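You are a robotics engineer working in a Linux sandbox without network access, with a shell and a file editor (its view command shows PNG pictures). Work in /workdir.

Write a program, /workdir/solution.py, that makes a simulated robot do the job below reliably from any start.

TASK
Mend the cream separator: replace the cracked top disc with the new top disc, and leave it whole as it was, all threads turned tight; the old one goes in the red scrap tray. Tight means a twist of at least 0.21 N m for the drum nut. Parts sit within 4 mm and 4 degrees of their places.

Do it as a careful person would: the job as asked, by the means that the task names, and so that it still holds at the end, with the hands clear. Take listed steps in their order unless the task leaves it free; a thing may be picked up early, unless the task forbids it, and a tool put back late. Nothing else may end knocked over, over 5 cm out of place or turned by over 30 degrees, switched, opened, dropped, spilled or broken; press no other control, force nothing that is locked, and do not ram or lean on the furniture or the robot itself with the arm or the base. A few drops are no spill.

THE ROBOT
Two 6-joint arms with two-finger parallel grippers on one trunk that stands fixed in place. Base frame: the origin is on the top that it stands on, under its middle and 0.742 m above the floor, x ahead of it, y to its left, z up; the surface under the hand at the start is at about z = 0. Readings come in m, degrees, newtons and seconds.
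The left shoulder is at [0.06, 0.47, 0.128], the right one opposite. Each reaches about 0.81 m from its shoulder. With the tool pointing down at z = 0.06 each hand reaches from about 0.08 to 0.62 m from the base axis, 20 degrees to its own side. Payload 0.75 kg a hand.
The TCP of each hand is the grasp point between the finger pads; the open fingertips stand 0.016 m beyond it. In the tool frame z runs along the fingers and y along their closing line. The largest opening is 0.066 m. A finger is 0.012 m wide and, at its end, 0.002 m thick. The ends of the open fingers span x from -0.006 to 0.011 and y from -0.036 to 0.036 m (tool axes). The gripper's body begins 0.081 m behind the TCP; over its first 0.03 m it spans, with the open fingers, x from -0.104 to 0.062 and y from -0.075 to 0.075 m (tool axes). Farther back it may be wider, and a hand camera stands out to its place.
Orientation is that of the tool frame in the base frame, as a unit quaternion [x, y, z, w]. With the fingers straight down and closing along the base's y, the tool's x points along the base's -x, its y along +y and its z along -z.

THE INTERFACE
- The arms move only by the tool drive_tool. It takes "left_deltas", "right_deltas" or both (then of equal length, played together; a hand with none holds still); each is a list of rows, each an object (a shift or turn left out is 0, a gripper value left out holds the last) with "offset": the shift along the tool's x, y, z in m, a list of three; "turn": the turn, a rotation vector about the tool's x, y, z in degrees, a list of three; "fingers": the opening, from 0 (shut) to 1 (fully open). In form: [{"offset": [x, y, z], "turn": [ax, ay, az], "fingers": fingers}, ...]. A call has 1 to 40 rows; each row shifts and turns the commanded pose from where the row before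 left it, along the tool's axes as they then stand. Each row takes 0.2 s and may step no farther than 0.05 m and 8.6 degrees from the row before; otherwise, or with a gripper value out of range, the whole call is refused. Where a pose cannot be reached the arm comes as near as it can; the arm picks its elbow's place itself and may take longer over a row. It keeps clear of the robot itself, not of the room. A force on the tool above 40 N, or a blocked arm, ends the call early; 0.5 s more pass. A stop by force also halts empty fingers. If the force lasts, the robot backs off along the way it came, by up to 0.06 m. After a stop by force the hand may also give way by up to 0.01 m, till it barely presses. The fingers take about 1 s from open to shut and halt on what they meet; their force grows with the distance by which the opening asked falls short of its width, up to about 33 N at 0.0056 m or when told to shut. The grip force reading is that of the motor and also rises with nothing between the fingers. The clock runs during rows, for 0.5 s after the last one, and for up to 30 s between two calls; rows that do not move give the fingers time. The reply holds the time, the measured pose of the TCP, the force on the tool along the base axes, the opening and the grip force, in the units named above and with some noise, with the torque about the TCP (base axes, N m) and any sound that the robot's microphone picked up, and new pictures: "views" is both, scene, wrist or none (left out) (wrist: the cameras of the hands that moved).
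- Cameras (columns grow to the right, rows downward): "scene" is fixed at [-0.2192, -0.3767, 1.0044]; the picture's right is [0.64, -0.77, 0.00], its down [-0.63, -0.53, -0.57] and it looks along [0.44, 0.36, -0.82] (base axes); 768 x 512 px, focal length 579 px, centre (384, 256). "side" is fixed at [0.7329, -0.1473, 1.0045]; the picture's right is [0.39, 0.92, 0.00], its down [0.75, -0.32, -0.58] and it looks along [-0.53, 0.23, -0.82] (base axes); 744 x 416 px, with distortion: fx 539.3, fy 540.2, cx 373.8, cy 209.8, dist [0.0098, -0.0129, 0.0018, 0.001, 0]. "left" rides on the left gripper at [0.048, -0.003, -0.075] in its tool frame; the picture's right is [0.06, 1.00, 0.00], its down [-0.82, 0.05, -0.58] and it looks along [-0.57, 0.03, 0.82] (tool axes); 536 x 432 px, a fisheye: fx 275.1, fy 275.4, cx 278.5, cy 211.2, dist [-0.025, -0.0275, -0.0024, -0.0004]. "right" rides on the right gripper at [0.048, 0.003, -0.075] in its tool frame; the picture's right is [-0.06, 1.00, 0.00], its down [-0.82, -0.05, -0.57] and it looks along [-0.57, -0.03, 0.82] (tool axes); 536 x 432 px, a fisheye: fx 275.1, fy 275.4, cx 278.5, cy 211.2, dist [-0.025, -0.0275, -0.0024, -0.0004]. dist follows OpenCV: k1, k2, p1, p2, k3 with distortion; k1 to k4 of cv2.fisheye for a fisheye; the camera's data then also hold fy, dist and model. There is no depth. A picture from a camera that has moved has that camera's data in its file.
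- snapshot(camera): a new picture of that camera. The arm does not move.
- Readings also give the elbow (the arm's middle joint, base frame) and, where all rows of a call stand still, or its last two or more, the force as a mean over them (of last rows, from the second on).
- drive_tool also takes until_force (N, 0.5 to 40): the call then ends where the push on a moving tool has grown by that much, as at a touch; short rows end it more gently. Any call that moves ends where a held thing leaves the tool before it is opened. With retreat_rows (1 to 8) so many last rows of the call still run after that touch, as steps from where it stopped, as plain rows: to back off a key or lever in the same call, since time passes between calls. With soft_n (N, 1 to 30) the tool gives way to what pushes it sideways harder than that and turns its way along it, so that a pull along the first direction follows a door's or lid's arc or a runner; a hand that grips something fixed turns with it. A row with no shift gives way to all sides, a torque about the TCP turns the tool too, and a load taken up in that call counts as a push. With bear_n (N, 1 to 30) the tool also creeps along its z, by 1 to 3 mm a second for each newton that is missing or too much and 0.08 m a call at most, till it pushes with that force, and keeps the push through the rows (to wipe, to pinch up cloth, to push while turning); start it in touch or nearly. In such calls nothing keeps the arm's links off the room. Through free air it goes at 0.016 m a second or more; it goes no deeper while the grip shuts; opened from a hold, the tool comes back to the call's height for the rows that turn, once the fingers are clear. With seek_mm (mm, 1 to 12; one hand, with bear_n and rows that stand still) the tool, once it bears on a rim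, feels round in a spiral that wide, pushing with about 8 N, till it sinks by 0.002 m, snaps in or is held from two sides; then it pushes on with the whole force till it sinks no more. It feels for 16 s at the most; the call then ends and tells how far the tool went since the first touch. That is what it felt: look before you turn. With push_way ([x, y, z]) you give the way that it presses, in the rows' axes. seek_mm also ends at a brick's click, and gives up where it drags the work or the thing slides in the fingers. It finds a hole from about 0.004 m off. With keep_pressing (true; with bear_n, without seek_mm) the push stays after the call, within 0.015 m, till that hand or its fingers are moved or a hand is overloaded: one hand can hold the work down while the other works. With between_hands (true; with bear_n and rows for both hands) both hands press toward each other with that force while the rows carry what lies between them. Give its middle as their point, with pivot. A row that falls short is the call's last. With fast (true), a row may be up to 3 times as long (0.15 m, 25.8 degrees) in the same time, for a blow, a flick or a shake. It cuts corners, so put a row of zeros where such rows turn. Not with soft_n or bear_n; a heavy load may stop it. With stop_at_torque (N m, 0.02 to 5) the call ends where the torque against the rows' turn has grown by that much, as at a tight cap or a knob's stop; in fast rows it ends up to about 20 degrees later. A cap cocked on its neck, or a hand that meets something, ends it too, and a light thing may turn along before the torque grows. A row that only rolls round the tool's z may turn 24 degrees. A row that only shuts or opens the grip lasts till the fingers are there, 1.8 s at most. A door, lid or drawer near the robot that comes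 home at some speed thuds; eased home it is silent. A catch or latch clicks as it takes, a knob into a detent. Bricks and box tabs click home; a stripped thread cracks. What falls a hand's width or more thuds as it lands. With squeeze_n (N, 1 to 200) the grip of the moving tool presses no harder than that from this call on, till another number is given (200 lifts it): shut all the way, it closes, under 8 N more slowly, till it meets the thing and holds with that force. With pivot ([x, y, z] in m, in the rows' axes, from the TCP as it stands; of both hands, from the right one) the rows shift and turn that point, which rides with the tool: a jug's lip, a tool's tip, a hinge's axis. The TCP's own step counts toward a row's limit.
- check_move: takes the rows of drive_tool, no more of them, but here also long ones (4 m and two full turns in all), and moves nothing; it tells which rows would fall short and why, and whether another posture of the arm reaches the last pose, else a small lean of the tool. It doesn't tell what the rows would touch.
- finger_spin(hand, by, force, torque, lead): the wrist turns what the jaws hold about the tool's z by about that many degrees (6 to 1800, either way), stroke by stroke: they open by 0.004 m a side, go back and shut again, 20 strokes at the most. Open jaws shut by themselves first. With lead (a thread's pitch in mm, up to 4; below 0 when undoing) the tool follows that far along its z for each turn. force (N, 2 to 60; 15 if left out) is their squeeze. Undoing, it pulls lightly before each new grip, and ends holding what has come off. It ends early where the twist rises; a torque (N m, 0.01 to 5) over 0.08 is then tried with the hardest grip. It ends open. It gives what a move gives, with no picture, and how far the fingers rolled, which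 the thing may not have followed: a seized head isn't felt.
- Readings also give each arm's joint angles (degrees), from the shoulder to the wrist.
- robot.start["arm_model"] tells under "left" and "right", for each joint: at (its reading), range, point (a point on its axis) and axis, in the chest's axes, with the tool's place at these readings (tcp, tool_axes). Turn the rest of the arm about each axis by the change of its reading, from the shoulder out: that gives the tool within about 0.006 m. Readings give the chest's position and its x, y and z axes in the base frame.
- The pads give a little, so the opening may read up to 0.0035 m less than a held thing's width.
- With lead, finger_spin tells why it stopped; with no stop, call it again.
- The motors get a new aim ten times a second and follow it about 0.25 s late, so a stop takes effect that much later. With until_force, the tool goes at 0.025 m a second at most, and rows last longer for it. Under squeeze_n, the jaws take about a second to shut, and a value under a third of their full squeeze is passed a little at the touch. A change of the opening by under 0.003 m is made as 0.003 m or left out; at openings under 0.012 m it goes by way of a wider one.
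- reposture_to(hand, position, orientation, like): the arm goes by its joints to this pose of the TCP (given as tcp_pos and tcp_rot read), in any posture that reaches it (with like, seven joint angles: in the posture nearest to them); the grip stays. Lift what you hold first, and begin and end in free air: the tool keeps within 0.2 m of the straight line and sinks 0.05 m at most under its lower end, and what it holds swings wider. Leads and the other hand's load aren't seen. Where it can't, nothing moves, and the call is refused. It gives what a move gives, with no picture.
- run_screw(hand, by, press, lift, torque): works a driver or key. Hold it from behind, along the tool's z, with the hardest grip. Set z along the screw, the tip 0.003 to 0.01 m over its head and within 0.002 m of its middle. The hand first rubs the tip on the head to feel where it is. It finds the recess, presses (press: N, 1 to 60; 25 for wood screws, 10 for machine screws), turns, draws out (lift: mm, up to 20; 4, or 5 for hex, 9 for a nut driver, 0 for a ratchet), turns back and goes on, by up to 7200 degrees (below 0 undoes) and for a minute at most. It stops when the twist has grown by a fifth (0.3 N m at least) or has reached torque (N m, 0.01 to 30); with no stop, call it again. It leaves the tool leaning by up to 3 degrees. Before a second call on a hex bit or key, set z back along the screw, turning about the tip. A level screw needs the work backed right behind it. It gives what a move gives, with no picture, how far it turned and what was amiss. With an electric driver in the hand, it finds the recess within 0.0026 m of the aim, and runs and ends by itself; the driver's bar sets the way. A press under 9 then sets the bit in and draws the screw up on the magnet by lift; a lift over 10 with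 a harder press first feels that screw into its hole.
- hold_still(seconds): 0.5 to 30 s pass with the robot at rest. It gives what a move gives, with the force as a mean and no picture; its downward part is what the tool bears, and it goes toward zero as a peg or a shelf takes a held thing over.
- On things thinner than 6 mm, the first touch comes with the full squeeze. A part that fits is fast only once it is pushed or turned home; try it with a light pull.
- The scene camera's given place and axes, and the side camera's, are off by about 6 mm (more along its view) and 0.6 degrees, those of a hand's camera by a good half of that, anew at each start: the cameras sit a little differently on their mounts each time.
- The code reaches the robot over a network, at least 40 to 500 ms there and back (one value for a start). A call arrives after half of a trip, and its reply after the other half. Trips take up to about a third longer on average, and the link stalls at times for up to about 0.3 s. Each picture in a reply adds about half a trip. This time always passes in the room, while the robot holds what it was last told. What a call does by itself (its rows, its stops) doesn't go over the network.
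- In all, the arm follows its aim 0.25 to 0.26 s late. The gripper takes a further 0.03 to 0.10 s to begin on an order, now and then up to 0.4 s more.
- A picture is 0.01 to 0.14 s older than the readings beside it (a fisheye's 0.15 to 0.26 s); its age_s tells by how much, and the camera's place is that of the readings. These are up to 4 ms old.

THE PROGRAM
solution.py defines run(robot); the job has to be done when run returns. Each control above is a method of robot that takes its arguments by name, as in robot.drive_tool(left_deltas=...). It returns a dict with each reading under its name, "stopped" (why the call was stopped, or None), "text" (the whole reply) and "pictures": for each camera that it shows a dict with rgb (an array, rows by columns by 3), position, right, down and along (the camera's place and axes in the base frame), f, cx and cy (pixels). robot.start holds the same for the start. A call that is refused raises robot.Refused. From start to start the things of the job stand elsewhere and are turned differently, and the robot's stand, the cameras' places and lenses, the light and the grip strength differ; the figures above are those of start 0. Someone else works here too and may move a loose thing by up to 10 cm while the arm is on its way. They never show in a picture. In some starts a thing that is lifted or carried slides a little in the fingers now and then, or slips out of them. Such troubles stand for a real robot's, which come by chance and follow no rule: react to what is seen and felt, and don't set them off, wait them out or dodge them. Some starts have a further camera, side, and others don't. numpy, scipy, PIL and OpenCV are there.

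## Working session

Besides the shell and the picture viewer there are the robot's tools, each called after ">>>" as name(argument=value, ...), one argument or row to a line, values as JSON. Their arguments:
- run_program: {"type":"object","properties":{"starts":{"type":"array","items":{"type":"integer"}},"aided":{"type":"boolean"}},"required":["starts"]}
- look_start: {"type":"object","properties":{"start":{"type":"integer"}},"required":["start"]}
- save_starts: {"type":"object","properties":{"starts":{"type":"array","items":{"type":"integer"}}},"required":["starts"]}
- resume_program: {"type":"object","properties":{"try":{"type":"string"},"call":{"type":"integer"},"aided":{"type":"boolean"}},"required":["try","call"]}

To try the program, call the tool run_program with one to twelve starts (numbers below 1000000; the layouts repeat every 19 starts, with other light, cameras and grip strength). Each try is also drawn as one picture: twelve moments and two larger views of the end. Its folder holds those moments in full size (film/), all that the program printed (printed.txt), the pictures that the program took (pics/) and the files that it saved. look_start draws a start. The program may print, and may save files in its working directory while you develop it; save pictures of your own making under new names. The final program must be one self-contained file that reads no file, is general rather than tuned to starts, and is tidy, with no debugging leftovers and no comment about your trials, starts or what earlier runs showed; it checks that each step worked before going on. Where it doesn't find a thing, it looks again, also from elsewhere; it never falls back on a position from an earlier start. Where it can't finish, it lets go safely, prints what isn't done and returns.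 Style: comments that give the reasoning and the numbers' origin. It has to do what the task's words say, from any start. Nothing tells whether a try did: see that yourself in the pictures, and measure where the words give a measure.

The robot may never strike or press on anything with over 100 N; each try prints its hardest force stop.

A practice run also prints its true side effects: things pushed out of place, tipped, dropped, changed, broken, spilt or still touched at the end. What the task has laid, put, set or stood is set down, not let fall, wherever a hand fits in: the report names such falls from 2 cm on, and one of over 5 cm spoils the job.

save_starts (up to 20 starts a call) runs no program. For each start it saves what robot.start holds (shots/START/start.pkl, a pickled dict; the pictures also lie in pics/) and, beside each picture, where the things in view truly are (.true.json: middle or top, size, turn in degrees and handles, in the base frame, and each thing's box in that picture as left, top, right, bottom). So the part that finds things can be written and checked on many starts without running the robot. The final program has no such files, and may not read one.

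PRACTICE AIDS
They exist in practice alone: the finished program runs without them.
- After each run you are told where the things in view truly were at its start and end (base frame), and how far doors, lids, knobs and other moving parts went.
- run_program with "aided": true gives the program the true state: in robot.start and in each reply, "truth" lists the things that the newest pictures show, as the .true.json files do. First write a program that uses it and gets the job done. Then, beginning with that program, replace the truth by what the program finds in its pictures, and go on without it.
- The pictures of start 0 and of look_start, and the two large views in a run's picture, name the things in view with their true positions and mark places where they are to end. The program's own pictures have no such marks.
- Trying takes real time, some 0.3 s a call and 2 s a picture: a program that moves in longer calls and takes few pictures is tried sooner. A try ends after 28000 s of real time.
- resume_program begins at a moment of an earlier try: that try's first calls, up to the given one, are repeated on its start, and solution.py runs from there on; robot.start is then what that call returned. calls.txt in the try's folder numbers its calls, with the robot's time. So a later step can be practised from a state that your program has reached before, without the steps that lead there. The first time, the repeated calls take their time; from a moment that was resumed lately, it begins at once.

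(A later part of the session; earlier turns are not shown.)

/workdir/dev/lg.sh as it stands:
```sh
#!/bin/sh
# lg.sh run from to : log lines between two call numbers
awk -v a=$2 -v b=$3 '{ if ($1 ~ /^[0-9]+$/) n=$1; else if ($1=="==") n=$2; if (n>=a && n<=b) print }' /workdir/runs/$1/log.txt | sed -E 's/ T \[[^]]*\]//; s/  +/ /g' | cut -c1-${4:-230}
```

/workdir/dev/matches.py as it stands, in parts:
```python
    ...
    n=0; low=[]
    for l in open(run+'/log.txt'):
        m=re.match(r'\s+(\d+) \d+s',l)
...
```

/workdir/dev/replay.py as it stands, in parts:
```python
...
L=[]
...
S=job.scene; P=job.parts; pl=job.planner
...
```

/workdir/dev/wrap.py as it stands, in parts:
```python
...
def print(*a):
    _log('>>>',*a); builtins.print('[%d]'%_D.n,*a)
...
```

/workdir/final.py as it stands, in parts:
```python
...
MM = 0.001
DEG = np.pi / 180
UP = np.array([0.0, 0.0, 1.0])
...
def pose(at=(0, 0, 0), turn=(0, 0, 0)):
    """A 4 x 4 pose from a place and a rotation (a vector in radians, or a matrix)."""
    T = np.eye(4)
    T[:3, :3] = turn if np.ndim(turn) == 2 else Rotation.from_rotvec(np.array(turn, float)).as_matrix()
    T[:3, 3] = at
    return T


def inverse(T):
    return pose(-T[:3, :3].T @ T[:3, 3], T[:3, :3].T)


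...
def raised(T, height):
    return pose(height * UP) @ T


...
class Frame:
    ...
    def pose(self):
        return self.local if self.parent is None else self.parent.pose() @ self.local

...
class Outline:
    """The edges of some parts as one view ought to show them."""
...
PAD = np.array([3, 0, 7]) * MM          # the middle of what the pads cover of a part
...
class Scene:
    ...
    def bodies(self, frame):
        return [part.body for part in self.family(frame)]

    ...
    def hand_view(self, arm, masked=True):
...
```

```bash
cd /workdir; sh dev/lg.sh 025_start200003 535 582 200 | grep -vE "missing"; cat dev/replay.py
```

```text
 536 1009s r 5 d [2.6 0.8 7.4] [-0.6 -0.2 -0.3] {'until_force': 10} -> [367. -7.8 173. ] F [2.8, 5.1, 0.6] op 2.4 33.0 j 56.1 
 537 1011s r 5 d [3.6 0.5 5.8] [-0.1 -0.2 -0.1] {'until_force': 10} -> [366.7 -8.1 167.2] F [3.0, 5.7, -1.1] op 2.4 33.2 j 56.5 
 lower left 1.0
 == 537 align right 
 see hand True 40/0.90/n264/z0.5 yellow spout [354.6 49.9 116.6] tilt 0.3 yaw -110.0 
 see hand True 73/0.82/n249/z1.1 base [353.7 50.4 12. ] tilt 0.1 yaw -0.0 
 see hand False 14/0.70/n52/z0.7 14/0.73/n53/z1.7 PIPE yellow spout [354.5 49.8 116.5] tilt 0.3 yaw -110.0 seat -110.1
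 PIPE TURN yellow spout 0 0.96
 see hand True 14/0.73/n53/z1.7 PIPE yellow spout [354.6 50. 116.4] tilt 0.4 yaw -109.9 seat -110.1
 held rel aim [0.1 0.8 1.3] [0. 0.5 0.2]
 miss [-0.7 0.3 -1.3] 0.5 deg True
 lower left 0.9
 == 538 let_go right yellow spout 
 539 1014s r 2 d [0 0 0] [0 0 0] 0.30303030303030304 -> [366.7 -8.3 168. ] F [2.4, 4.5, 1.1] op 20.4 0.1 j 56.9 
 == 539 travel right 
 540 1015s r 3 d [-14.2 -0.3 -33.9] [0.1 0. 0.4] -> [366.2 -11.3 203.7] F [0.0, 0.6, -3.3] op 20.4 0.0 j 54.9 
 541 1016s r 2 d [0.4 2.2 3. ] [-0.2 -0. 0.2] -> [366.2 -9.6 207.4] F [-1.1, -2.0, -1.0] op 20.4 0.1 j 54.9 
 see hand True 113/0.84/n692/z1.2 base [353.7 50.3 12. ] tilt 0.1 yaw -0.0 
 see hand True 10/0.77/n26/z0.3 PIPE yellow spout [354.4 49.6 115.1] tilt 0.2 yaw -110.0 rel [0.5 0.8 0.1] [-0. -0.1 0.1] seat -110.1
 yellow spout [354.4 49.6 115.1] tilt 0.2 yaw -110.0
 see hand True 42/0.87/n444/z0.4 yellow spout [354.4 49.5 115.2] tilt 0.2 yaw -110.0 rel [0.5 0.8 0.1] [-0. -0.2 0.1] 
 == 542 take_stock
 == 542 go_home left
 == 542 go_home right
 == 542 travel right 
 543 1022s r 16 d [ 158.5 -400.1 -112.2] [ 1.9 23. 3.4] -> [ 283.6 -439.3 294.5] F [2.3, 0.8, 1.7] op 20.4 0.1 j 4.9 
 see fixed True 13/0.90/n27/z0.2 PIPE blue spout [353.4 50.2 81.8] tilt 0.2 yaw 109.8 rel [ 0.2 0.4 -0.3] [ 0. 0.2 -0.2] seat 110.0
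 see fixed True 6/0.75/n16/z1.4 PIPE yellow spout [354.5 49.9 115.1] tilt 0.2 yaw -110.2 rel [0.4 0.8 0. ] [-0. -0.1 -0.1] seat -110.1
 see fixed True 7/0.87/n13/z0.3 PIPE blue spout [353.4 50.5 81.8] tilt 0.2 yaw 109.8 rel [ 0.2 0.4 -0.3] [ 0. 0.2 -0.2] seat 110.0
 see fixed True 10/0.78/n25/z0.4 PIPE yellow spout [354.5 49.8 115.1] tilt 0.2 yaw -110.1 rel [0.4 0.8 0. ] [-0. -0.1 -0. ] seat -110.1
 STOCK ['bowl'] new disc [ 0.5 -0.4 0. ] [ 0. -0. 14.6] | hood [-0.6 -0.3 -0. ] [-0.1 0. -0.3] | nut [-0.1 -0.1 0.1] [-0.1 -0.1 -0. ] | blue spout [ 0.2 0.4 -0.3] [ 0. 0.2 -0.2] | yellow spout [0.4 0.
 == 545 advance bowl
 == 545 transfer bowl 
 == 545 fetch bowl 
 == 545 pick left bowl 
 == 545 reach left bowl 
 546 1025s l 2 d [0 0 0] [0 0 0] 0.3333333333333333 -> [282.2 435.1 297.8] F [0.2, 0.2, 0.7] op 20.4 0.0 j -3.0 
 == 546 travel left 
 547 1027s l 8 d [-141.7 -92.4 97.7] [-8.7 -2.1 36.8] -> [366.2 290.7 199.4] F [-2.4, 1.0, -0.8] op 20.4 0.0 j -11.0 
 see hand True 37/0.84/n320/z1.5 bowl [415.6 348.8 12.5] tilt 0.2 yaw 60.0 
 549 1030s l 3 d [-3. -8.2 41.9] [-0.5 -0.5 0.4] -> [371.1 285.3 161.4] F [-0.1, -0.9, 1.7] op 20.4 0.2 j -9.2 
 see hand True 38/0.84/n358/z0.8 bowl [415.7 348.9 12.5] tilt 0.2 yaw 60.0 
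 == 550 align left bowl 
 551 1036s l 23 d [ 3.8 -9.3 41.2] [0.4 0.6 0.3] {'until_force': 10} -> [369.6 286.5 117.5] F [0.2, 1.1, 0.7] op 20.4 0.1 j -7.9 
 see hand True 38/0.84/n336/z0.4 bowl [415.7 348.9 12.5] tilt 0.2 yaw 60.0 
 miss [-0.6 0.7 -1.3] 0.2 deg True
 553 1040s l 13 d [ 1.2 -4.7 21.7] [ 0.2 -0.2 0.1] {'until_force': 10} -> [368.8 287.2 95.7] F [-0.6, 0.2, 0.9] op 20.4 0.1 j -7.4 
 554 1042s l 6 d [ 0.3 -2. 8.1] [ 0.2 0.3 -0.1] {'until_force': 10} -> [367.9 287.6 87.2] F [-0.2, 0.2, 1.3] op 20.4 0.0 j -7.2 
 lower left -0.1
 == 554 align left bowl 
 see hand True 34/0.80/n289/z0.5 bowl [415.7 349. 12.5] tilt 0.2 yaw 60.0 
 miss [ 1. -0.5 -0.8] 0.3 deg True
 == 555 shut left bowl
 556 1045s l 2 d [0 0 0] [0 0 0] 0.0 -> [367.5 288.3 86.2] F [-0.2, 0.2, 0.0] op 1.4 32.5 j -7.2 
 == 556 take_up left bowl
 == 556 lift left bowl board
 557 1047s l 5 d [ -0.1 6.4 -29.4] [-0.1 0.1 -0.2] -> [365.8 290.9 104.5] F [0.7, -0.1, -3.8] op 1.4 33.1 j -7.9 
 see hand True 27/0.78/n214/z2.6 bowl [414.1 355.2 35.9] tilt 4.9 yaw 60.2 
 == 558 travel left 
 559 1050s l 9 d [ 3.9 30.5 -147.2] [-0.3 0.3 -1.1] -> [364.3 292.8 256. ] F [0.0, 0.2, -2.1] op 1.4 32.6 j -12.5 
 560 1052s l 2 d [-3.9 4. 0.3] [ 4.6 -1.4 0.2] -> [368. 293.8 262.5] F [-2.2, 1.1, -3.6] op 1.4 33.0 j -16.3 
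 == 560 put left bowl 
 == 560 bring left bowl 
 == 560 travel left 
 561 1055s l 11 d [-200.7 -126.6 -9.6] [ 0.2 -5. 59.1] -> [284.6 58.6 255.7] F [-1.5, 3.2, -3.5] op 1.4 33.4 j -45.5 
 see hand True 32/0.81/n213/z0.3 bowl [354.4 50.4 181.1] tilt 0.3 yaw 0.1 
 see hand True 27/0.71/n82/z0.9 base [353.7 50.6 12. ] tilt 0.1 yaw -0.0 
 see hand True 14/0.97/n26/z0.9 PIPE blue spout [353.5 50.7 81.8] tilt 0.2 yaw 110.0 rel [ 0.2 0.4 -0.3] [-0. 0.2 0. ] seat 110.0
 held rel aim [ 0.4 -0.6 26.3] [ 0.4 -0.2 -0. ]
 == 562 align left 
 see hand True 33/0.81/n213/z0.0 bowl [354.7 49.9 181.4] tilt 0.4 yaw -0.1 
 see hand True 28/0.72/n84/z0.5 base [353.9 50.6 12. ] tilt 0.1 yaw -0.0 
 see hand True 14/0.97/n26/z0.1 PIPE blue spout [353.6 50.6 81.8] tilt 0.2 yaw 110.0 rel [ 0.2 0.4 -0.3] [-0. 0.2 0. ] seat 110.0
 held rel aim [ 0.5 -0.7 26.5] [ 0.4 -0.2 -0. ]
 miss [-0.5 0.7 -0.3] 0.4 deg True
 564 1058s l 5 d [ 0.9 -1.3 6.1] [ 0.1 -0.4 0. ] {'until_force': 10} -> [285.6 58.3 254.2] F [-0.3, -1.0, 0.3] op 1.4 33.2 j -45.5 
 565 1060s l 4 d [ 1.1 -2.6 5.1] [ 0.2 -0.2 0.1] {'until_force': 10} -> [286.8 58.6 237.9] F [2.0, -3.7, 0.2] op 1.4 32.8 j -45.6 
 lower left -5.5
 == 565 align left 
 566 1061s l 2 d [ 0.6 -2.1 -6.9] [-0.6 -0.7 0.1] -> [285.8 59.8 241.6] F [1.1, -2.8, -0.9] op 1.4 33.2 j -45.8 
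 567 1063s l 2 d [-0.6 -0.7 -0. ] [ 0.2 -0.2 0. ] -> [284.7 59.4 241.6] F [1.9, -3.1, -0.7] op 1.4 33.2 j -45.8 
 see hand True 32/0.79/n213/z0.1 bowl [353.4 50.6 167. ] tilt 0.6 yaw -0.4 
 see hand True 20/0.72/n52/z0.7 base [353.8 50.6 12. ] tilt 0.1 yaw -0.0 
 see hand True 14/0.97/n26/z0.3 PIPE blue spout [353.4 50.7 81.8] tilt 0.2 yaw 110.0 rel [ 0.2 0.4 -0.3] [-0.1 0.2 0. ] seat 110.0
 held rel aim [-0.4 -0. 12. ] [ 0.5 0.3 -0.3]
 miss [0.4 0. 3. ] 0.6 deg True
 569 1065s l 5 d [ 0.2 -0.9 6.1] [-0.4 -0.3 -0.2] {'until_force': 10} -> [283.2 58.7 238.3] F [2.0, -3.3, -0.3] op 1.4 33.3 j -45.8 
 570 1068s l 6 d [ 1.3 -0.8 8.8] [-0.3 0.3 -0.3] {'until_force': 10} -> [283.2 60.6 230.1] F [2.0, -4.4, 2.0] op 1.4 33.3 j -45.3 
 lower left 0.6
 == 570 align left 
 see hand True 32/0.80/n213/z0.4 bowl [353.2 50.8 156.1] tilt 0.4 yaw -0.1 
 see hand True 20/0.88/n42/z2.3 base [354.4 51. 12. ] tilt 0.1 yaw -0.0 
 see hand True 13/0.93/n26/z1.0 PIPE blue spout [354.7 50.8 81.8] tilt 0.2 yaw 110.7 rel [-0.3 -0.2 -0.3] [-0. 0.2 0.7] seat 110.0
 held rel aim [-1.5 -0.2 1.2] [-0.4 -0.2 -0.1]
 miss [ 1.5 0.2 -1.2] 0.4 deg False
 572 1070s l 2 d [ 0.5 0.9 -0. ] [-0.3 0.1 -0. ] -> [284. 61.1 230.3] F [1.5, -3.9, 1.0] op 1.4 32.2 j -45.0 
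 see hand True 32/0.80/n214/z0.2 bowl [353.9 51.7 156.5] tilt 0.5 yaw 0.1 
 see hand True 23/0.89/n44/z0.9 base [354.2 51. 12. ] tilt 0.1 yaw -0.0 
 see hand True 14/0.95/n27/z0.5 PIPE blue spout [354.7 50.9 81.8] tilt 0.2 yaw 110.7 rel [-0.2 -0.4 -0.3] [-0. 0.2 0.7] seat 110.0
 held rel aim [-0.4 0.7 1.6] [-0.4 -0.5 0.2]
 miss [ 0.4 -0.7 -1.6] 0.7 deg True
 lower left 0.9
 == 573 let_go left bowl 
 574 1072s l 2 d [0 0 0] [0 0 0] 0.3333333333333333 -> [284.6 61.6 230.4] F [0.0, -1.2, -0.5] op 21.4 0.0 j -45.0 
 == 574 travel left 
 575 1074s l 4 d [ 0.4 5.3 -39.7] [ 0. 0. -0.4] -> [283. 64.5 278.1] F [-1.6, 3.5, -2.4] op 21.4 0.0 j -45.4 
 576 1075s l 2 d [-2.2 0.6 11.8] [0.9 0.9 0.2] -> [284.8 61.4 267.1] F [-2.2, 3.0, -1.4] op 21.4 0.1 j -45.4 
 see hand True 40/0.84/n362/z1.7 base [353.9 51.1 12. ] tilt 0.1 yaw -0.0 
 see hand True 14/0.95/n27/z0.5 PIPE blue spout [354.3 50.9 81.8] tilt 0.2 yaw 110.6 rel [-0.3 -0.3 -0.3] [-0. 0.2 0.6] seat 110.0
 bowl [354. 52.5 155.1] tilt 0.1 yaw 0.3
 see hand True 38/0.83/n356/z0.2 bowl [354. 52.5 155.2] tilt 0.1 yaw 0.3 rel [-0.1 1.4 0.1] [-0.1 -0. 0.4] 
 == 577 take_stock
 == 577 go_home left
 == 577 travel left 
 578 1081s l 21 d [309.7 118.8 -31.3] [ 2.8 4.7 -94.9] -> [288.2 432.7 296.8] F [1.7, -0.2, 0.6] op 21.4 0.1 j -2.8 
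 == 578 go_home right
 see fixed True 13/0.89/n27/z0.5 PIPE blue spout [354.5 50.8 81.8] tilt 0.2 yaw 110.5 rel [-0.3 -0.2 -0.3] [-0. 0.2 0.5] seat 110.0
 see fixed True 9/0.97/n15/z0.4 PIPE yellow spout [355. 51.6 115. ] tilt 0.1 yaw -110.7 rel [-0.8 0.6 -0. ] [-0. -0.1 -0.6] seat -110.1
 see fixed True 7/0.88/n13/z0.2 PIPE blue spout [354.5 50.8 81.8] tilt 0.2 yaw 110.5 rel [-0.3 -0.2 -0.3] [-0. 0.2 0.5] seat 110.0
 see fixed True 9/0.76/n25/z1.0 PIPE yellow spout [354.9 51.3 114.9] tilt 0.1 yaw -110.7 rel [-0.6 0.6 -0.1] [ 0. -0. -0.7] seat -110.1
 STOCK [] new disc [ 0.5 -0.4 0. ] [ 0. -0. 14.6] | hood [-0.6 -0.3 -0. ] [-0.1 0. -0.2] | nut [-0.1 -0.1 0.1] [-0.1 -0.1 -0. ] | blue spout [-0.3 -0.3 -0.3] [-0. 0.2 0.5] | yellow spout [-0.6 0.6 -0.
== 580 leave
 581 1084s l 2 d [0 0 0] [0 0 0] 0.3333333333333333 -> [287.8 432.7 296.6] F [1.8, -0.2, 0.8] op 21.4 0.2 j -2.8 
 == 581 go_home left
 582 1086s r 2 d [0 0 0] [0 0 0] 0.30303030303030304 -> [ 281.8 -439.7 294.7] F [0.7, -0.2, -0.1] op 20.4 0.0 j 4.8 
 == 582 go_home right
>>> The separator is mended.
"""replay.py run upto : replays a run's log through that run's own solution.py, then drops into the code in argv[3]"""
import sys,pickle,os,numpy as np
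run_dir,upto=os.path.abspath(sys.argv[1]),int(sys.argv[2])
src=open(run_dir+'/solution.py').read().split('# =================================================================== development wrapper')[0]
exec(compile(src,'solution.py','exec'))
np.set_printoptions(precision=3, suppress=True, linewidth=200)
L=[]
with open(run_dir+'/log.pkl','rb') as f:
    while len(L)<=upto:
        try: L.append(pickle.load(f))
        except EOFError: break
class Done(BaseException): pass
class R:
    start=L[0][2]; n=0; Refused=KeyError
    def nxt(s,kind):
        s.n+=1
        if s.n>upto: raise Done
        assert L[s.n][0]==kind,(s.n,kind,L[s.n][0]); return L[s.n][2]
    def snapshot(s,camera): return s.nxt('snapshot')
    def drive_tool(s,**k): return s.nxt('drive')
job=Job(R())
try: job.work()
except Done: pass
S=job.scene; P=job.parts; pl=job.planner
exec(open(sys.argv[3]).read() if os.path.exists(sys.argv[3]) else sys.argv[3])
```

```bash
cd /workdir; sh dev/lg.sh 025_start200002 92 116 200 | grep -vE "missing|PIPE"; O=runs/025_start200002; ls $O $O/pics | head -30; ls $O/pics | sed -n 40,62p | tr '\n' ' '
```

```text
 92 141s l 5 d [2.4 0.5 5.8] [-0.1 0.3 0.4] {'until_force': 10} -> [371.9 110.2 147.8] F [1.0, -1.4, 1.1] op 21.6 0.0 j 35.4 
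 see hand True 109/0.86/n648/z1.1 base [359.1 41. 12. ] tilt 0.0 yaw -0.6 
 blue spout [359.5 41. 82. ] tilt 0.1 yaw 109.1
 miss [1.2 1.3 1.2] 0.3 deg True
 94 144s l 10 d [-1. 1.4 16.8] [-0.2 -0.2 0. ] {'until_force': 10} -> [373. 111. 134.3] F [0.0, -0.3, 1.3] op 21.6 0.0 j 35.3 
 95 146s l 4 d [0.3 0.4 5.6] [-0.2 0.4 -0.1] {'until_force': 10} -> [371.5 112.9 125.6] F [-1.5, 2.8, 0.3] op 21.6 0.0 j 35.3 
 96 147s l 3 d [-1.6 -1.1 2.5] [ 0.4 -0.3 -0. ] {'until_force': 10} -> [373.4 111.3 125. ] F [-1.2, 0.4, 0.3] op 21.6 0.0 j 35.3 
 97 148s l 3 d [ 0.7 -0. 2. ] [ 0.1 0.1 -0. ] {'until_force': 10} -> [373.5 110.4 123.2] F [-1.3, -0.6, 0.0] op 21.6 0.1 j 35.2 
 lower left 0.2
 == 97 align left blue spout 
 98 150s l 2 d [ 1. 0.8 -0. ] [-0.2 0.3 0. ] -> [372.8 111.6 121.9] F [1.6, -1.9, 1.4] op 21.6 0.1 j 35.2 
 see hand True 98/0.83/n628/z1.0 base [359.1 40.9 12. ] tilt 0.0 yaw -0.6 
 blue spout [359.4 41.1 82. ] tilt 0.1 yaw 109.1
 miss [0.1 0.2 0.3] 0.1 deg True
 == 99 shut left blue spout
 100 152s l 2 d [0 0 0] [0 0 0] 0.0 -> [372.5 111.8 121.6] F [0.0, 1.3, 4.2] op 2.4 32.9 j 34.6 
 == 100 take_up left blue spout
 == 100 lift left blue spout 
 101 153s l 3 d [ 0.1 0. -10. ] [-0. -0. -0.1] -> [370.2 114.3 123.1] F [-0.8, 1.7, -1.7] op 2.4 32.7 j 35.0 
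 see hand True 41/0.89/n347/z1.5 blue spout [359.6 42.4 85.3] tilt 2.3 yaw 111.8 
 see hand True 58/0.81/n231/z0.8 base [359.4 40.8 12. ] tilt 0.0 yaw -0.6 
 held rel aim [ 0.2 1.6 73.3] [ 0.6 2.6 113. ]
 103 155s l 6 d [ -2.6 -1.5 -35.9] [-1.9 -1.3 2.9] -> [375. 111.8 161.5] F [-2.0, 3.1, -2.1] op 2.2 33.2 j 33.5 
 see hand True 42/0.89/n383/z0.5 blue spout [362.9 41.3 121.7] tilt 0.5 yaw 110.0 
 see hand True 65/0.85/n210/z0.6 base [359.2 40.8 12. ] tilt 0.0 yaw -0.6 
 held rel aim [ 3.9 0.6 109.9] [ -0.3 0.5 110.8]
 == 104 travel left 
 105 158s l 4 d [ 0.5 2. -58.1] [ 0. 0. -0.4] -> [375. 112.2 222. ] F [-3.8, 2.8, -2.5] op 2.2 32.7 j 33.3 
 106 159s l 2 d [ 1.8 -2.3 5.8] [-0.4 0.2 0.8] -> [373.2 109.6 218.6] F [-0.6, 1.5, -1.1] op 2.2 32.4 j 33.1 
 == 106 put left blue spout board 
 == 106 bring left blue spout board 
 == 106 travel left 
 107 161s l 10 d [150.2 188.5 11.6] [-0.1 1.2 -9.9] -> [311. 240.2 213.7] F [-1.0, 0.3, -0.9] op 0.0 25.9 j 30.5 stopped in row 6 (left hand): the held thing left the tool; the commanded pose is now t
>>> Looking again, since the blue spout has slipped out of the fingers.
 == 107 take_stock
 == 107 retrieve left
 108 163s l 2 d [0 0 0] [0 0 0] 0.30303030303030304 -> [310.9 240.3 213.8] F [-1.1, 1.6, -0.8] op 20.0 0.0 j 30.5 
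 == 108 travel left 
 109 164s l 3 d [ 1. 1.9 -39.1] [ 0. 0. -0.3] -> [310.8 240.4 251.4] F [-1.3, 1.3, -1.2] op 20.0 0.0 j 30.3 
 110 165s l 2 d [-0.2 -0.3 2.4] [ 0. 0. -0.1] -> [311.1 240.3 251.5] F [0.1, 0.5, -0.3] op 20.0 0.1 j 30.3 
 FIND False 0/0.26/n168/z0.7 0/0.25/n200/z0.4 -2/0.22/n304/z0.7 -3/0.21/n297/z0.9 -3/0.20/n325/z0.6 2/0.30/n137/z1.0 4/0.33/n159/z1.1 0/0.27/n160/z0.9 12/0.55/n111/z2.0 3/0.32/n179/z1.4 7/0.41/n118/z0
 == 113 go_home left
 == 113 travel left 
 114 173s l 8 d [ 89.3 185.2 -36.1] [ 1. 1. -1.7] -> [274.9 437.3 296.7] F [2.2, -0.6, 1.5] op 20.0 0.0 j -1.4 
 == 114 go_home right
 == 116 search blue spout
 FIND False 12/0.52/n125/z1.2 -1/0.24/n182/z1.2 0/0.28/n177/z1.5 3/0.30/n180/z0.4 8/0.44/n113/z0.8 5/0.36/n106/z0.9 -1/0.23/n103/z0.8 6/0.40/n100/z0.5 -1/0.24/n103/z1.2 4/0.34/n99/z0.5 blue spout [ 0.
runs/025_start200002:
calls.txt
film
film.png
log.pkl
log.txt
ov
pics
printed.txt
solution.py

runs/025_start200002/pics:
000_left.json
000_left.png
000_right.json
000_right.png
000_scene.json
000_scene.png
000_side.json
000_side.png
001_left.json
001_left.png
003_left.json
003_left.png
005_right.json
005_right.png
008_right.json
008_right.png
010_scene.json
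010_scene.png
025_left.png 031_left.json 031_left.png 035_left.json 035_left.png 037_left.json 037_left.png 041_left.json 041_left.png 042_scene.json 042_scene.png 043_side.json 043_side.png 047_left.json 047_left.png 055_left.json 055_left.png 058_scene.json 058_scene.png 059_side.json 059_side.png 063_right.json 063_right.png 
```

View /workdir/runs/025_start200002/film.png

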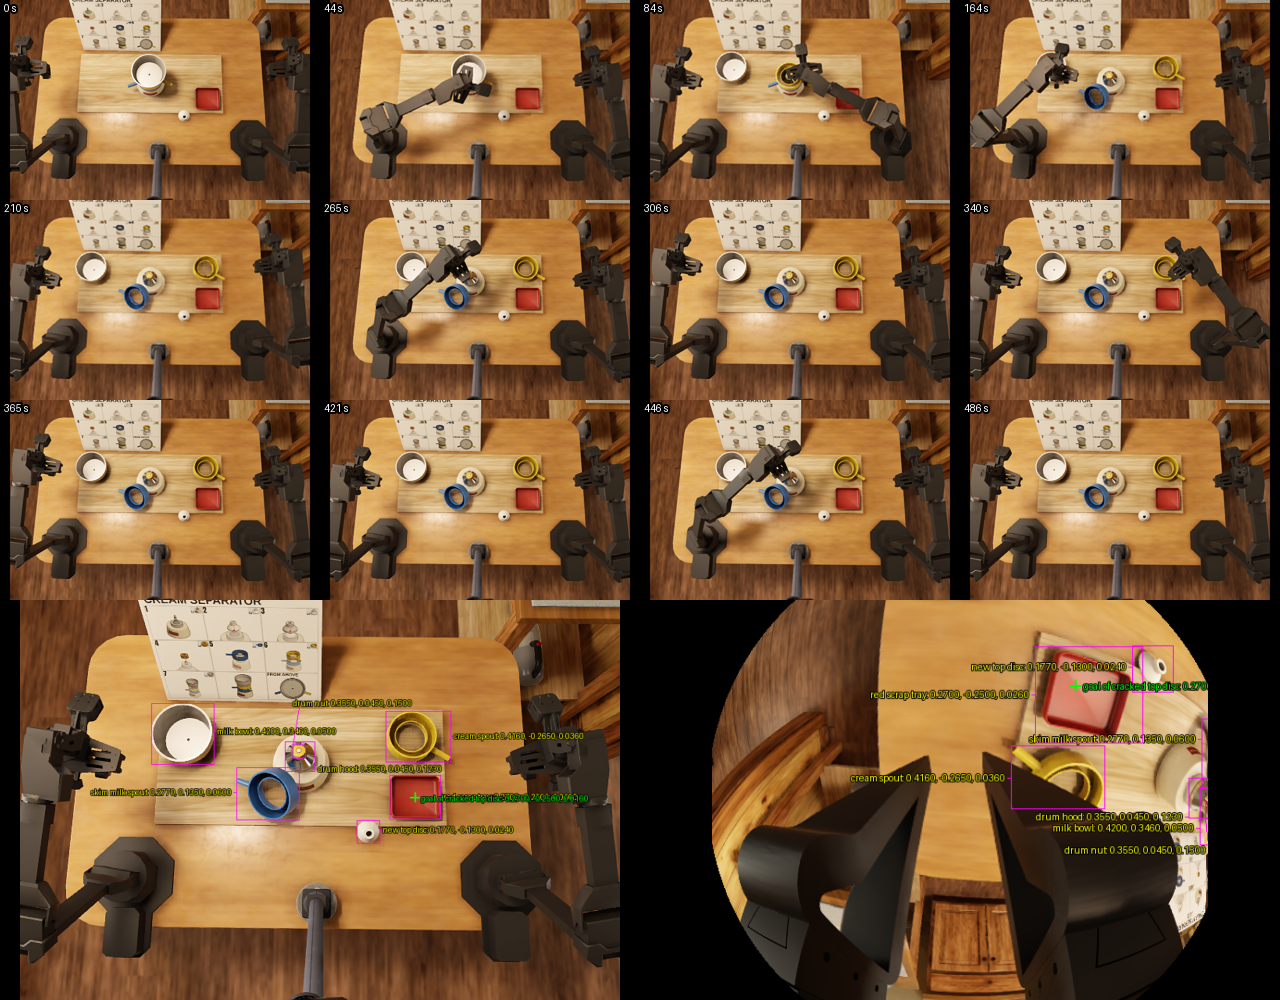

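```bash
cd /workdir; export OMP_NUM_THREADS=1 OPENBLAS_NUM_THREADS=1; python - <<'EOF'
import cv2,numpy as np,glob
for f in ['025_start200001/pics/321_left.png','025_start200001/pics/403_left.png']:
    g=glob.glob('/workdir/runs/'+f) 
    print(f,g)
fs=sorted(glob.glob('/workdir/runs/025_start200001/pics/*_left.png')); print(len(fs),fs[-3:])
im=cv2.imread(fs[-2]); m=im.min(2); print(np.bincount(m.ravel(),minlength=256)[235:], im.reshape(-1,3).max(0))
for r in sorted(glob.glob('/workdir/runs/02[345]_*')):
    out=[]
    for c in ('left','right','scene','side'):
        fs=sorted(glob.glob(r+'/pics/*_%s.png'%c))
        if fs: im=cv2.imread(fs[len(fs)//2]); out.append('%s %.2f'%(c,(im.min(2)>245).mean()))
    if any(float(o.split()[1])>0.03 for o in out): print(r[14:],out)
EOF
cat > v/q.py <<'EOF'
for a in S.arms.values():
    if a.held:
        c=inverse(a.held.pose())@a.camera.pose(); t=inverse(a.held.local)
        print(a.side,a.held.name,'cam r %.0f z %.0f'%(np.hypot(*c[:2,3])/MM,c[2,3]/MM),'tool',(t[:3,3]/MM).round(0),'axis',t[:3,2].round(2),'x',t[:3,0].round(2))
EOF
python dev/replay.py runs/025_start200008 612 v/q.py & python dev/replay.py runs/025_start200003 563 v/q.py; wait
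```

```text
025_start200001/pics/321_left.png []
025_start200001/pics/403_left.png []
85 ['/workdir/runs/025_start200001/pics/459_left.png', '/workdir/runs/025_start200001/pics/465_left.png', '/workdir/runs/025_start200001/pics/471_left.png']
[ 428  380  427  374  345  323  307  266  291  270  263  302  319  317
  360  331  472  761 2152 4121 6357] [255 255 255]
023_start65656 ['left 0.07', 'right 0.03', 'scene 0.00', 'side 0.00']
024_start54545 ['left 0.04', 'right 0.01', 'scene 0.00', 'side 0.00']
025_start200001 ['left 0.05', 'right 0.00', 'scene 0.00', 'side 0.01']
025_start200007 ['left 0.10', 'right 0.00', 'scene 0.00', 'side 0.00']
025_start200008 ['left 0.06', 'right 0.00', 'scene 0.00', 'side 0.01']
025_start200012 ['left 0.08', 'right 0.00', 'scene 0.00', 'side 0.00']
left bowl cam r 92 z 148 tool [-70.  17.  73.] axis [ 0.07 -0.02 -1.  ] x [0.26 0.97 0.  ]
Looking again, since the base doesn't show where it was.
right bowl cam r 86 z 150 tool [ 22. -69.  72.] axis [-0.01  0.07 -1.  ] x [-0.97 -0.24 -0.  ]
```

```bash
cd /workdir; export OMP_NUM_THREADS=1 OPENBLAS_NUM_THREADS=1; cat > v/q.py <<'EOF'
a=S.arms['right']; bowl=a.held; pic=L[612][2]['pictures']['right']
class RR:
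    def snapshot(s,camera): return L[612][2]
S.robot=RR(); view=S.hand_view(a)
a.local=a.local*0
for heading in (90,-90):
  for lean in range(-28,29,7):
    wall=pose(turn=-80*DEG*UP)@pose((73.3*MM,0,65.5*MM),(0,4*DEG,0))
    g=wall@pose(turn=heading*DEG*UP)@pose(turn=(0,(180+lean)*DEG,0))@pose(-PAD)
    out=[]
    for h in (26,12,0):
        a.reading=raised(S.seats['bowl'].pose(),h*MM)@g; bowl.local=inverse(g)
        o=Outline(view,S.bodies(S.base)); p=Outline(view,[x.pipe for x in S.spouts]); b=Outline(view,[bowl.body])
        out.append('%d/%d/%d'%(o.weights[o.open].sum(),p.weights[p.open].sum(),b.weights[b.open].sum()))
    print(heading,lean,out)
EOF
python dev/replay.py runs/025_start200008 612 v/q.py
```

```text
Looking again, since the base doesn't show where it was.
90 -28 ['84/0/185', '82/1/185', '76/4/180']
90 -21 ['89/7/175', '75/10/175', '57/13/175']
90 -14 ['82/23/148', '70/28/148', '53/30/148']
90 -7 ['85/44/148', '62/43/148', '51/44/148']
90 0 ['46/44/176', '35/45/176', '23/46/176']
90 7 ['7/41/147', '6/42/147', '5/43/147']
90 14 ['0/35/151', '0/38/151', '0/40/151']
90 21 ['0/30/189', '0/33/189', '0/37/189']
90 28 ['0/28/197', '0/31/197', '0/34/197']
-90 -28 ['98/39/205', '101/40/205', '91/39/195']
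-90 -21 ['114/38/207', '110/39/207', '100/39/198']
-90 -14 ['131/35/181', '113/35/181', '94/22/181']
-90 -7 ['141/20/183', '118/18/183', '99/6/183']
-90 0 ['97/3/201', '73/1/201', '66/0/201']
-90 7 ['61/0/236', '53/0/236', '41/0/236']
-90 14 ['36/0/244', '24/0/244', '15/0/244']
-90 21 ['5/0/239', '4/1/239', '0/1/239']
-90 28 ['0/2/225', '0/3/225', '0/4/225']
```

```bash
cd /workdir; for f in runs/*/log.txt; do grep -H "left the tool" $f | sed -E 's/ T \[[^]]*\]//; s/  +/ /g; s/F \[[^]]*\]//; s/runs\///; s/\/log.txt//' | cut -c1-150; done | grep -v "^024" | tail -40; grep -c . /dev/null; grep -h "slipped" runs/02[0-35]*/printed.txt | sed 's/.*since the//' | sort | uniq -c
```

```text
019_start16: 209 394s l 6 d [ -0.4 -3.3 129.5] [-0.2 -0.4 -0.5] -> [391.6 235.2 69.2]  op 0.0 25.7 j 72.5 stopped in row 6 (left hand): the held thing
019_start2: 193 278s r 40 d [ 17.4 -30.4 1.3] [ -0.2 0.1 274. ] -> [383. -82.8 183.1]  op 0.0 24.9 j -76.1 stopped in row 12 (right hand): the held th
019_start6: 292 444s r 9 d [ -15.3 0.4 -142.3] [-0. 0. -0.1] -> [ 212.2 -149.3 203.5]  op 0.0 23.7 j 6.0 stopped in row 8 (right hand): the held thing
019_start6: 548 855s l 8 d [ -49. 6.8 -130.3] [-1.3 -0. -1.5] -> [312.6 311.2 210.6]  op 0.0 23.2 j -0.8 stopped in row 7 (left hand): the held thing 
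023_start10101: 611 917s l 5 d [ 0.9 -2.5 -29.8] [0.1 0.1 0.2] -> [263.1 322.4 75.3]  op 0.0 25.4 j 30.1 stopped in row 5 (left hand): the held thing 
023_start21212: 227 322s l 4 d [ -5.8 1.3 -21.3] [-0.3 -0.3 -0.1] -> [359.6 50.7 169.7]  op 15.8 0.0 j -7.7 stopped in row 4 (left hand): the held thi
023_start21212: 385 525s l 9 d [ -31.3 12. -148.2] [-0.1 0.1 -0.9] -> [464.2 156.1 161.9]  op 0.0 25.0 j 40.1 stopped in row 6 (left hand): the held t
023_start21212: 444 602s l 5 d [ 1.1 0.8 -29.9] [-0.1 0. -0.1] -> [395.4 198.9 47.2]  op 0.0 25.7 j -8.1 stopped in row 5 (left hand): the held thing 
023_start21212: 689 964s l 5 d [ 1.4 5.6 -29.4] [-0. 0. -0.2] -> [366.4 299.3 104.9]  op 0.0 23.2 j -8.4 stopped in row 5 (left hand): the held thing 
023_start87878: 518 854s l 9 d [ 5.7 -4.5 -142.7] [-0. -0. 0.] -> [265.2 326.1 162.7]  op 0.0 26.1 j 34.2 stopped in row 6 (left hand): the held thing
025_start200001: 198 307s l 11 d [-143.1 10.1 6.9] [ 0.5 -0.2 61.7] -> [400.6 180.3 182.6]  op 0.0 25.1 j 78.3 stopped in row 10 (left hand): the held
025_start200002: 107 161s l 10 d [150.2 188.5 11.6] [-0.1 1.2 -9.9] -> [311. 240.2 213.7]  op 0.0 25.9 j 30.5 stopped in row 6 (left hand): the held t
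025_start200004: 218 354s r 4 d [ -4.7 0.5 -18.9] [ 0.1 -0.4 -0.1] -> [354. -48.2 178.2]  op 2.2 0.1 j -5.1 stopped in row 4 (right hand): the held th
0
      3  blue spout has slipped out of the fingers.
      1  bowl has slipped out of the fingers.
      3  hood has slipped out of the fingers.
      2  nut has slipped out of the fingers.
```

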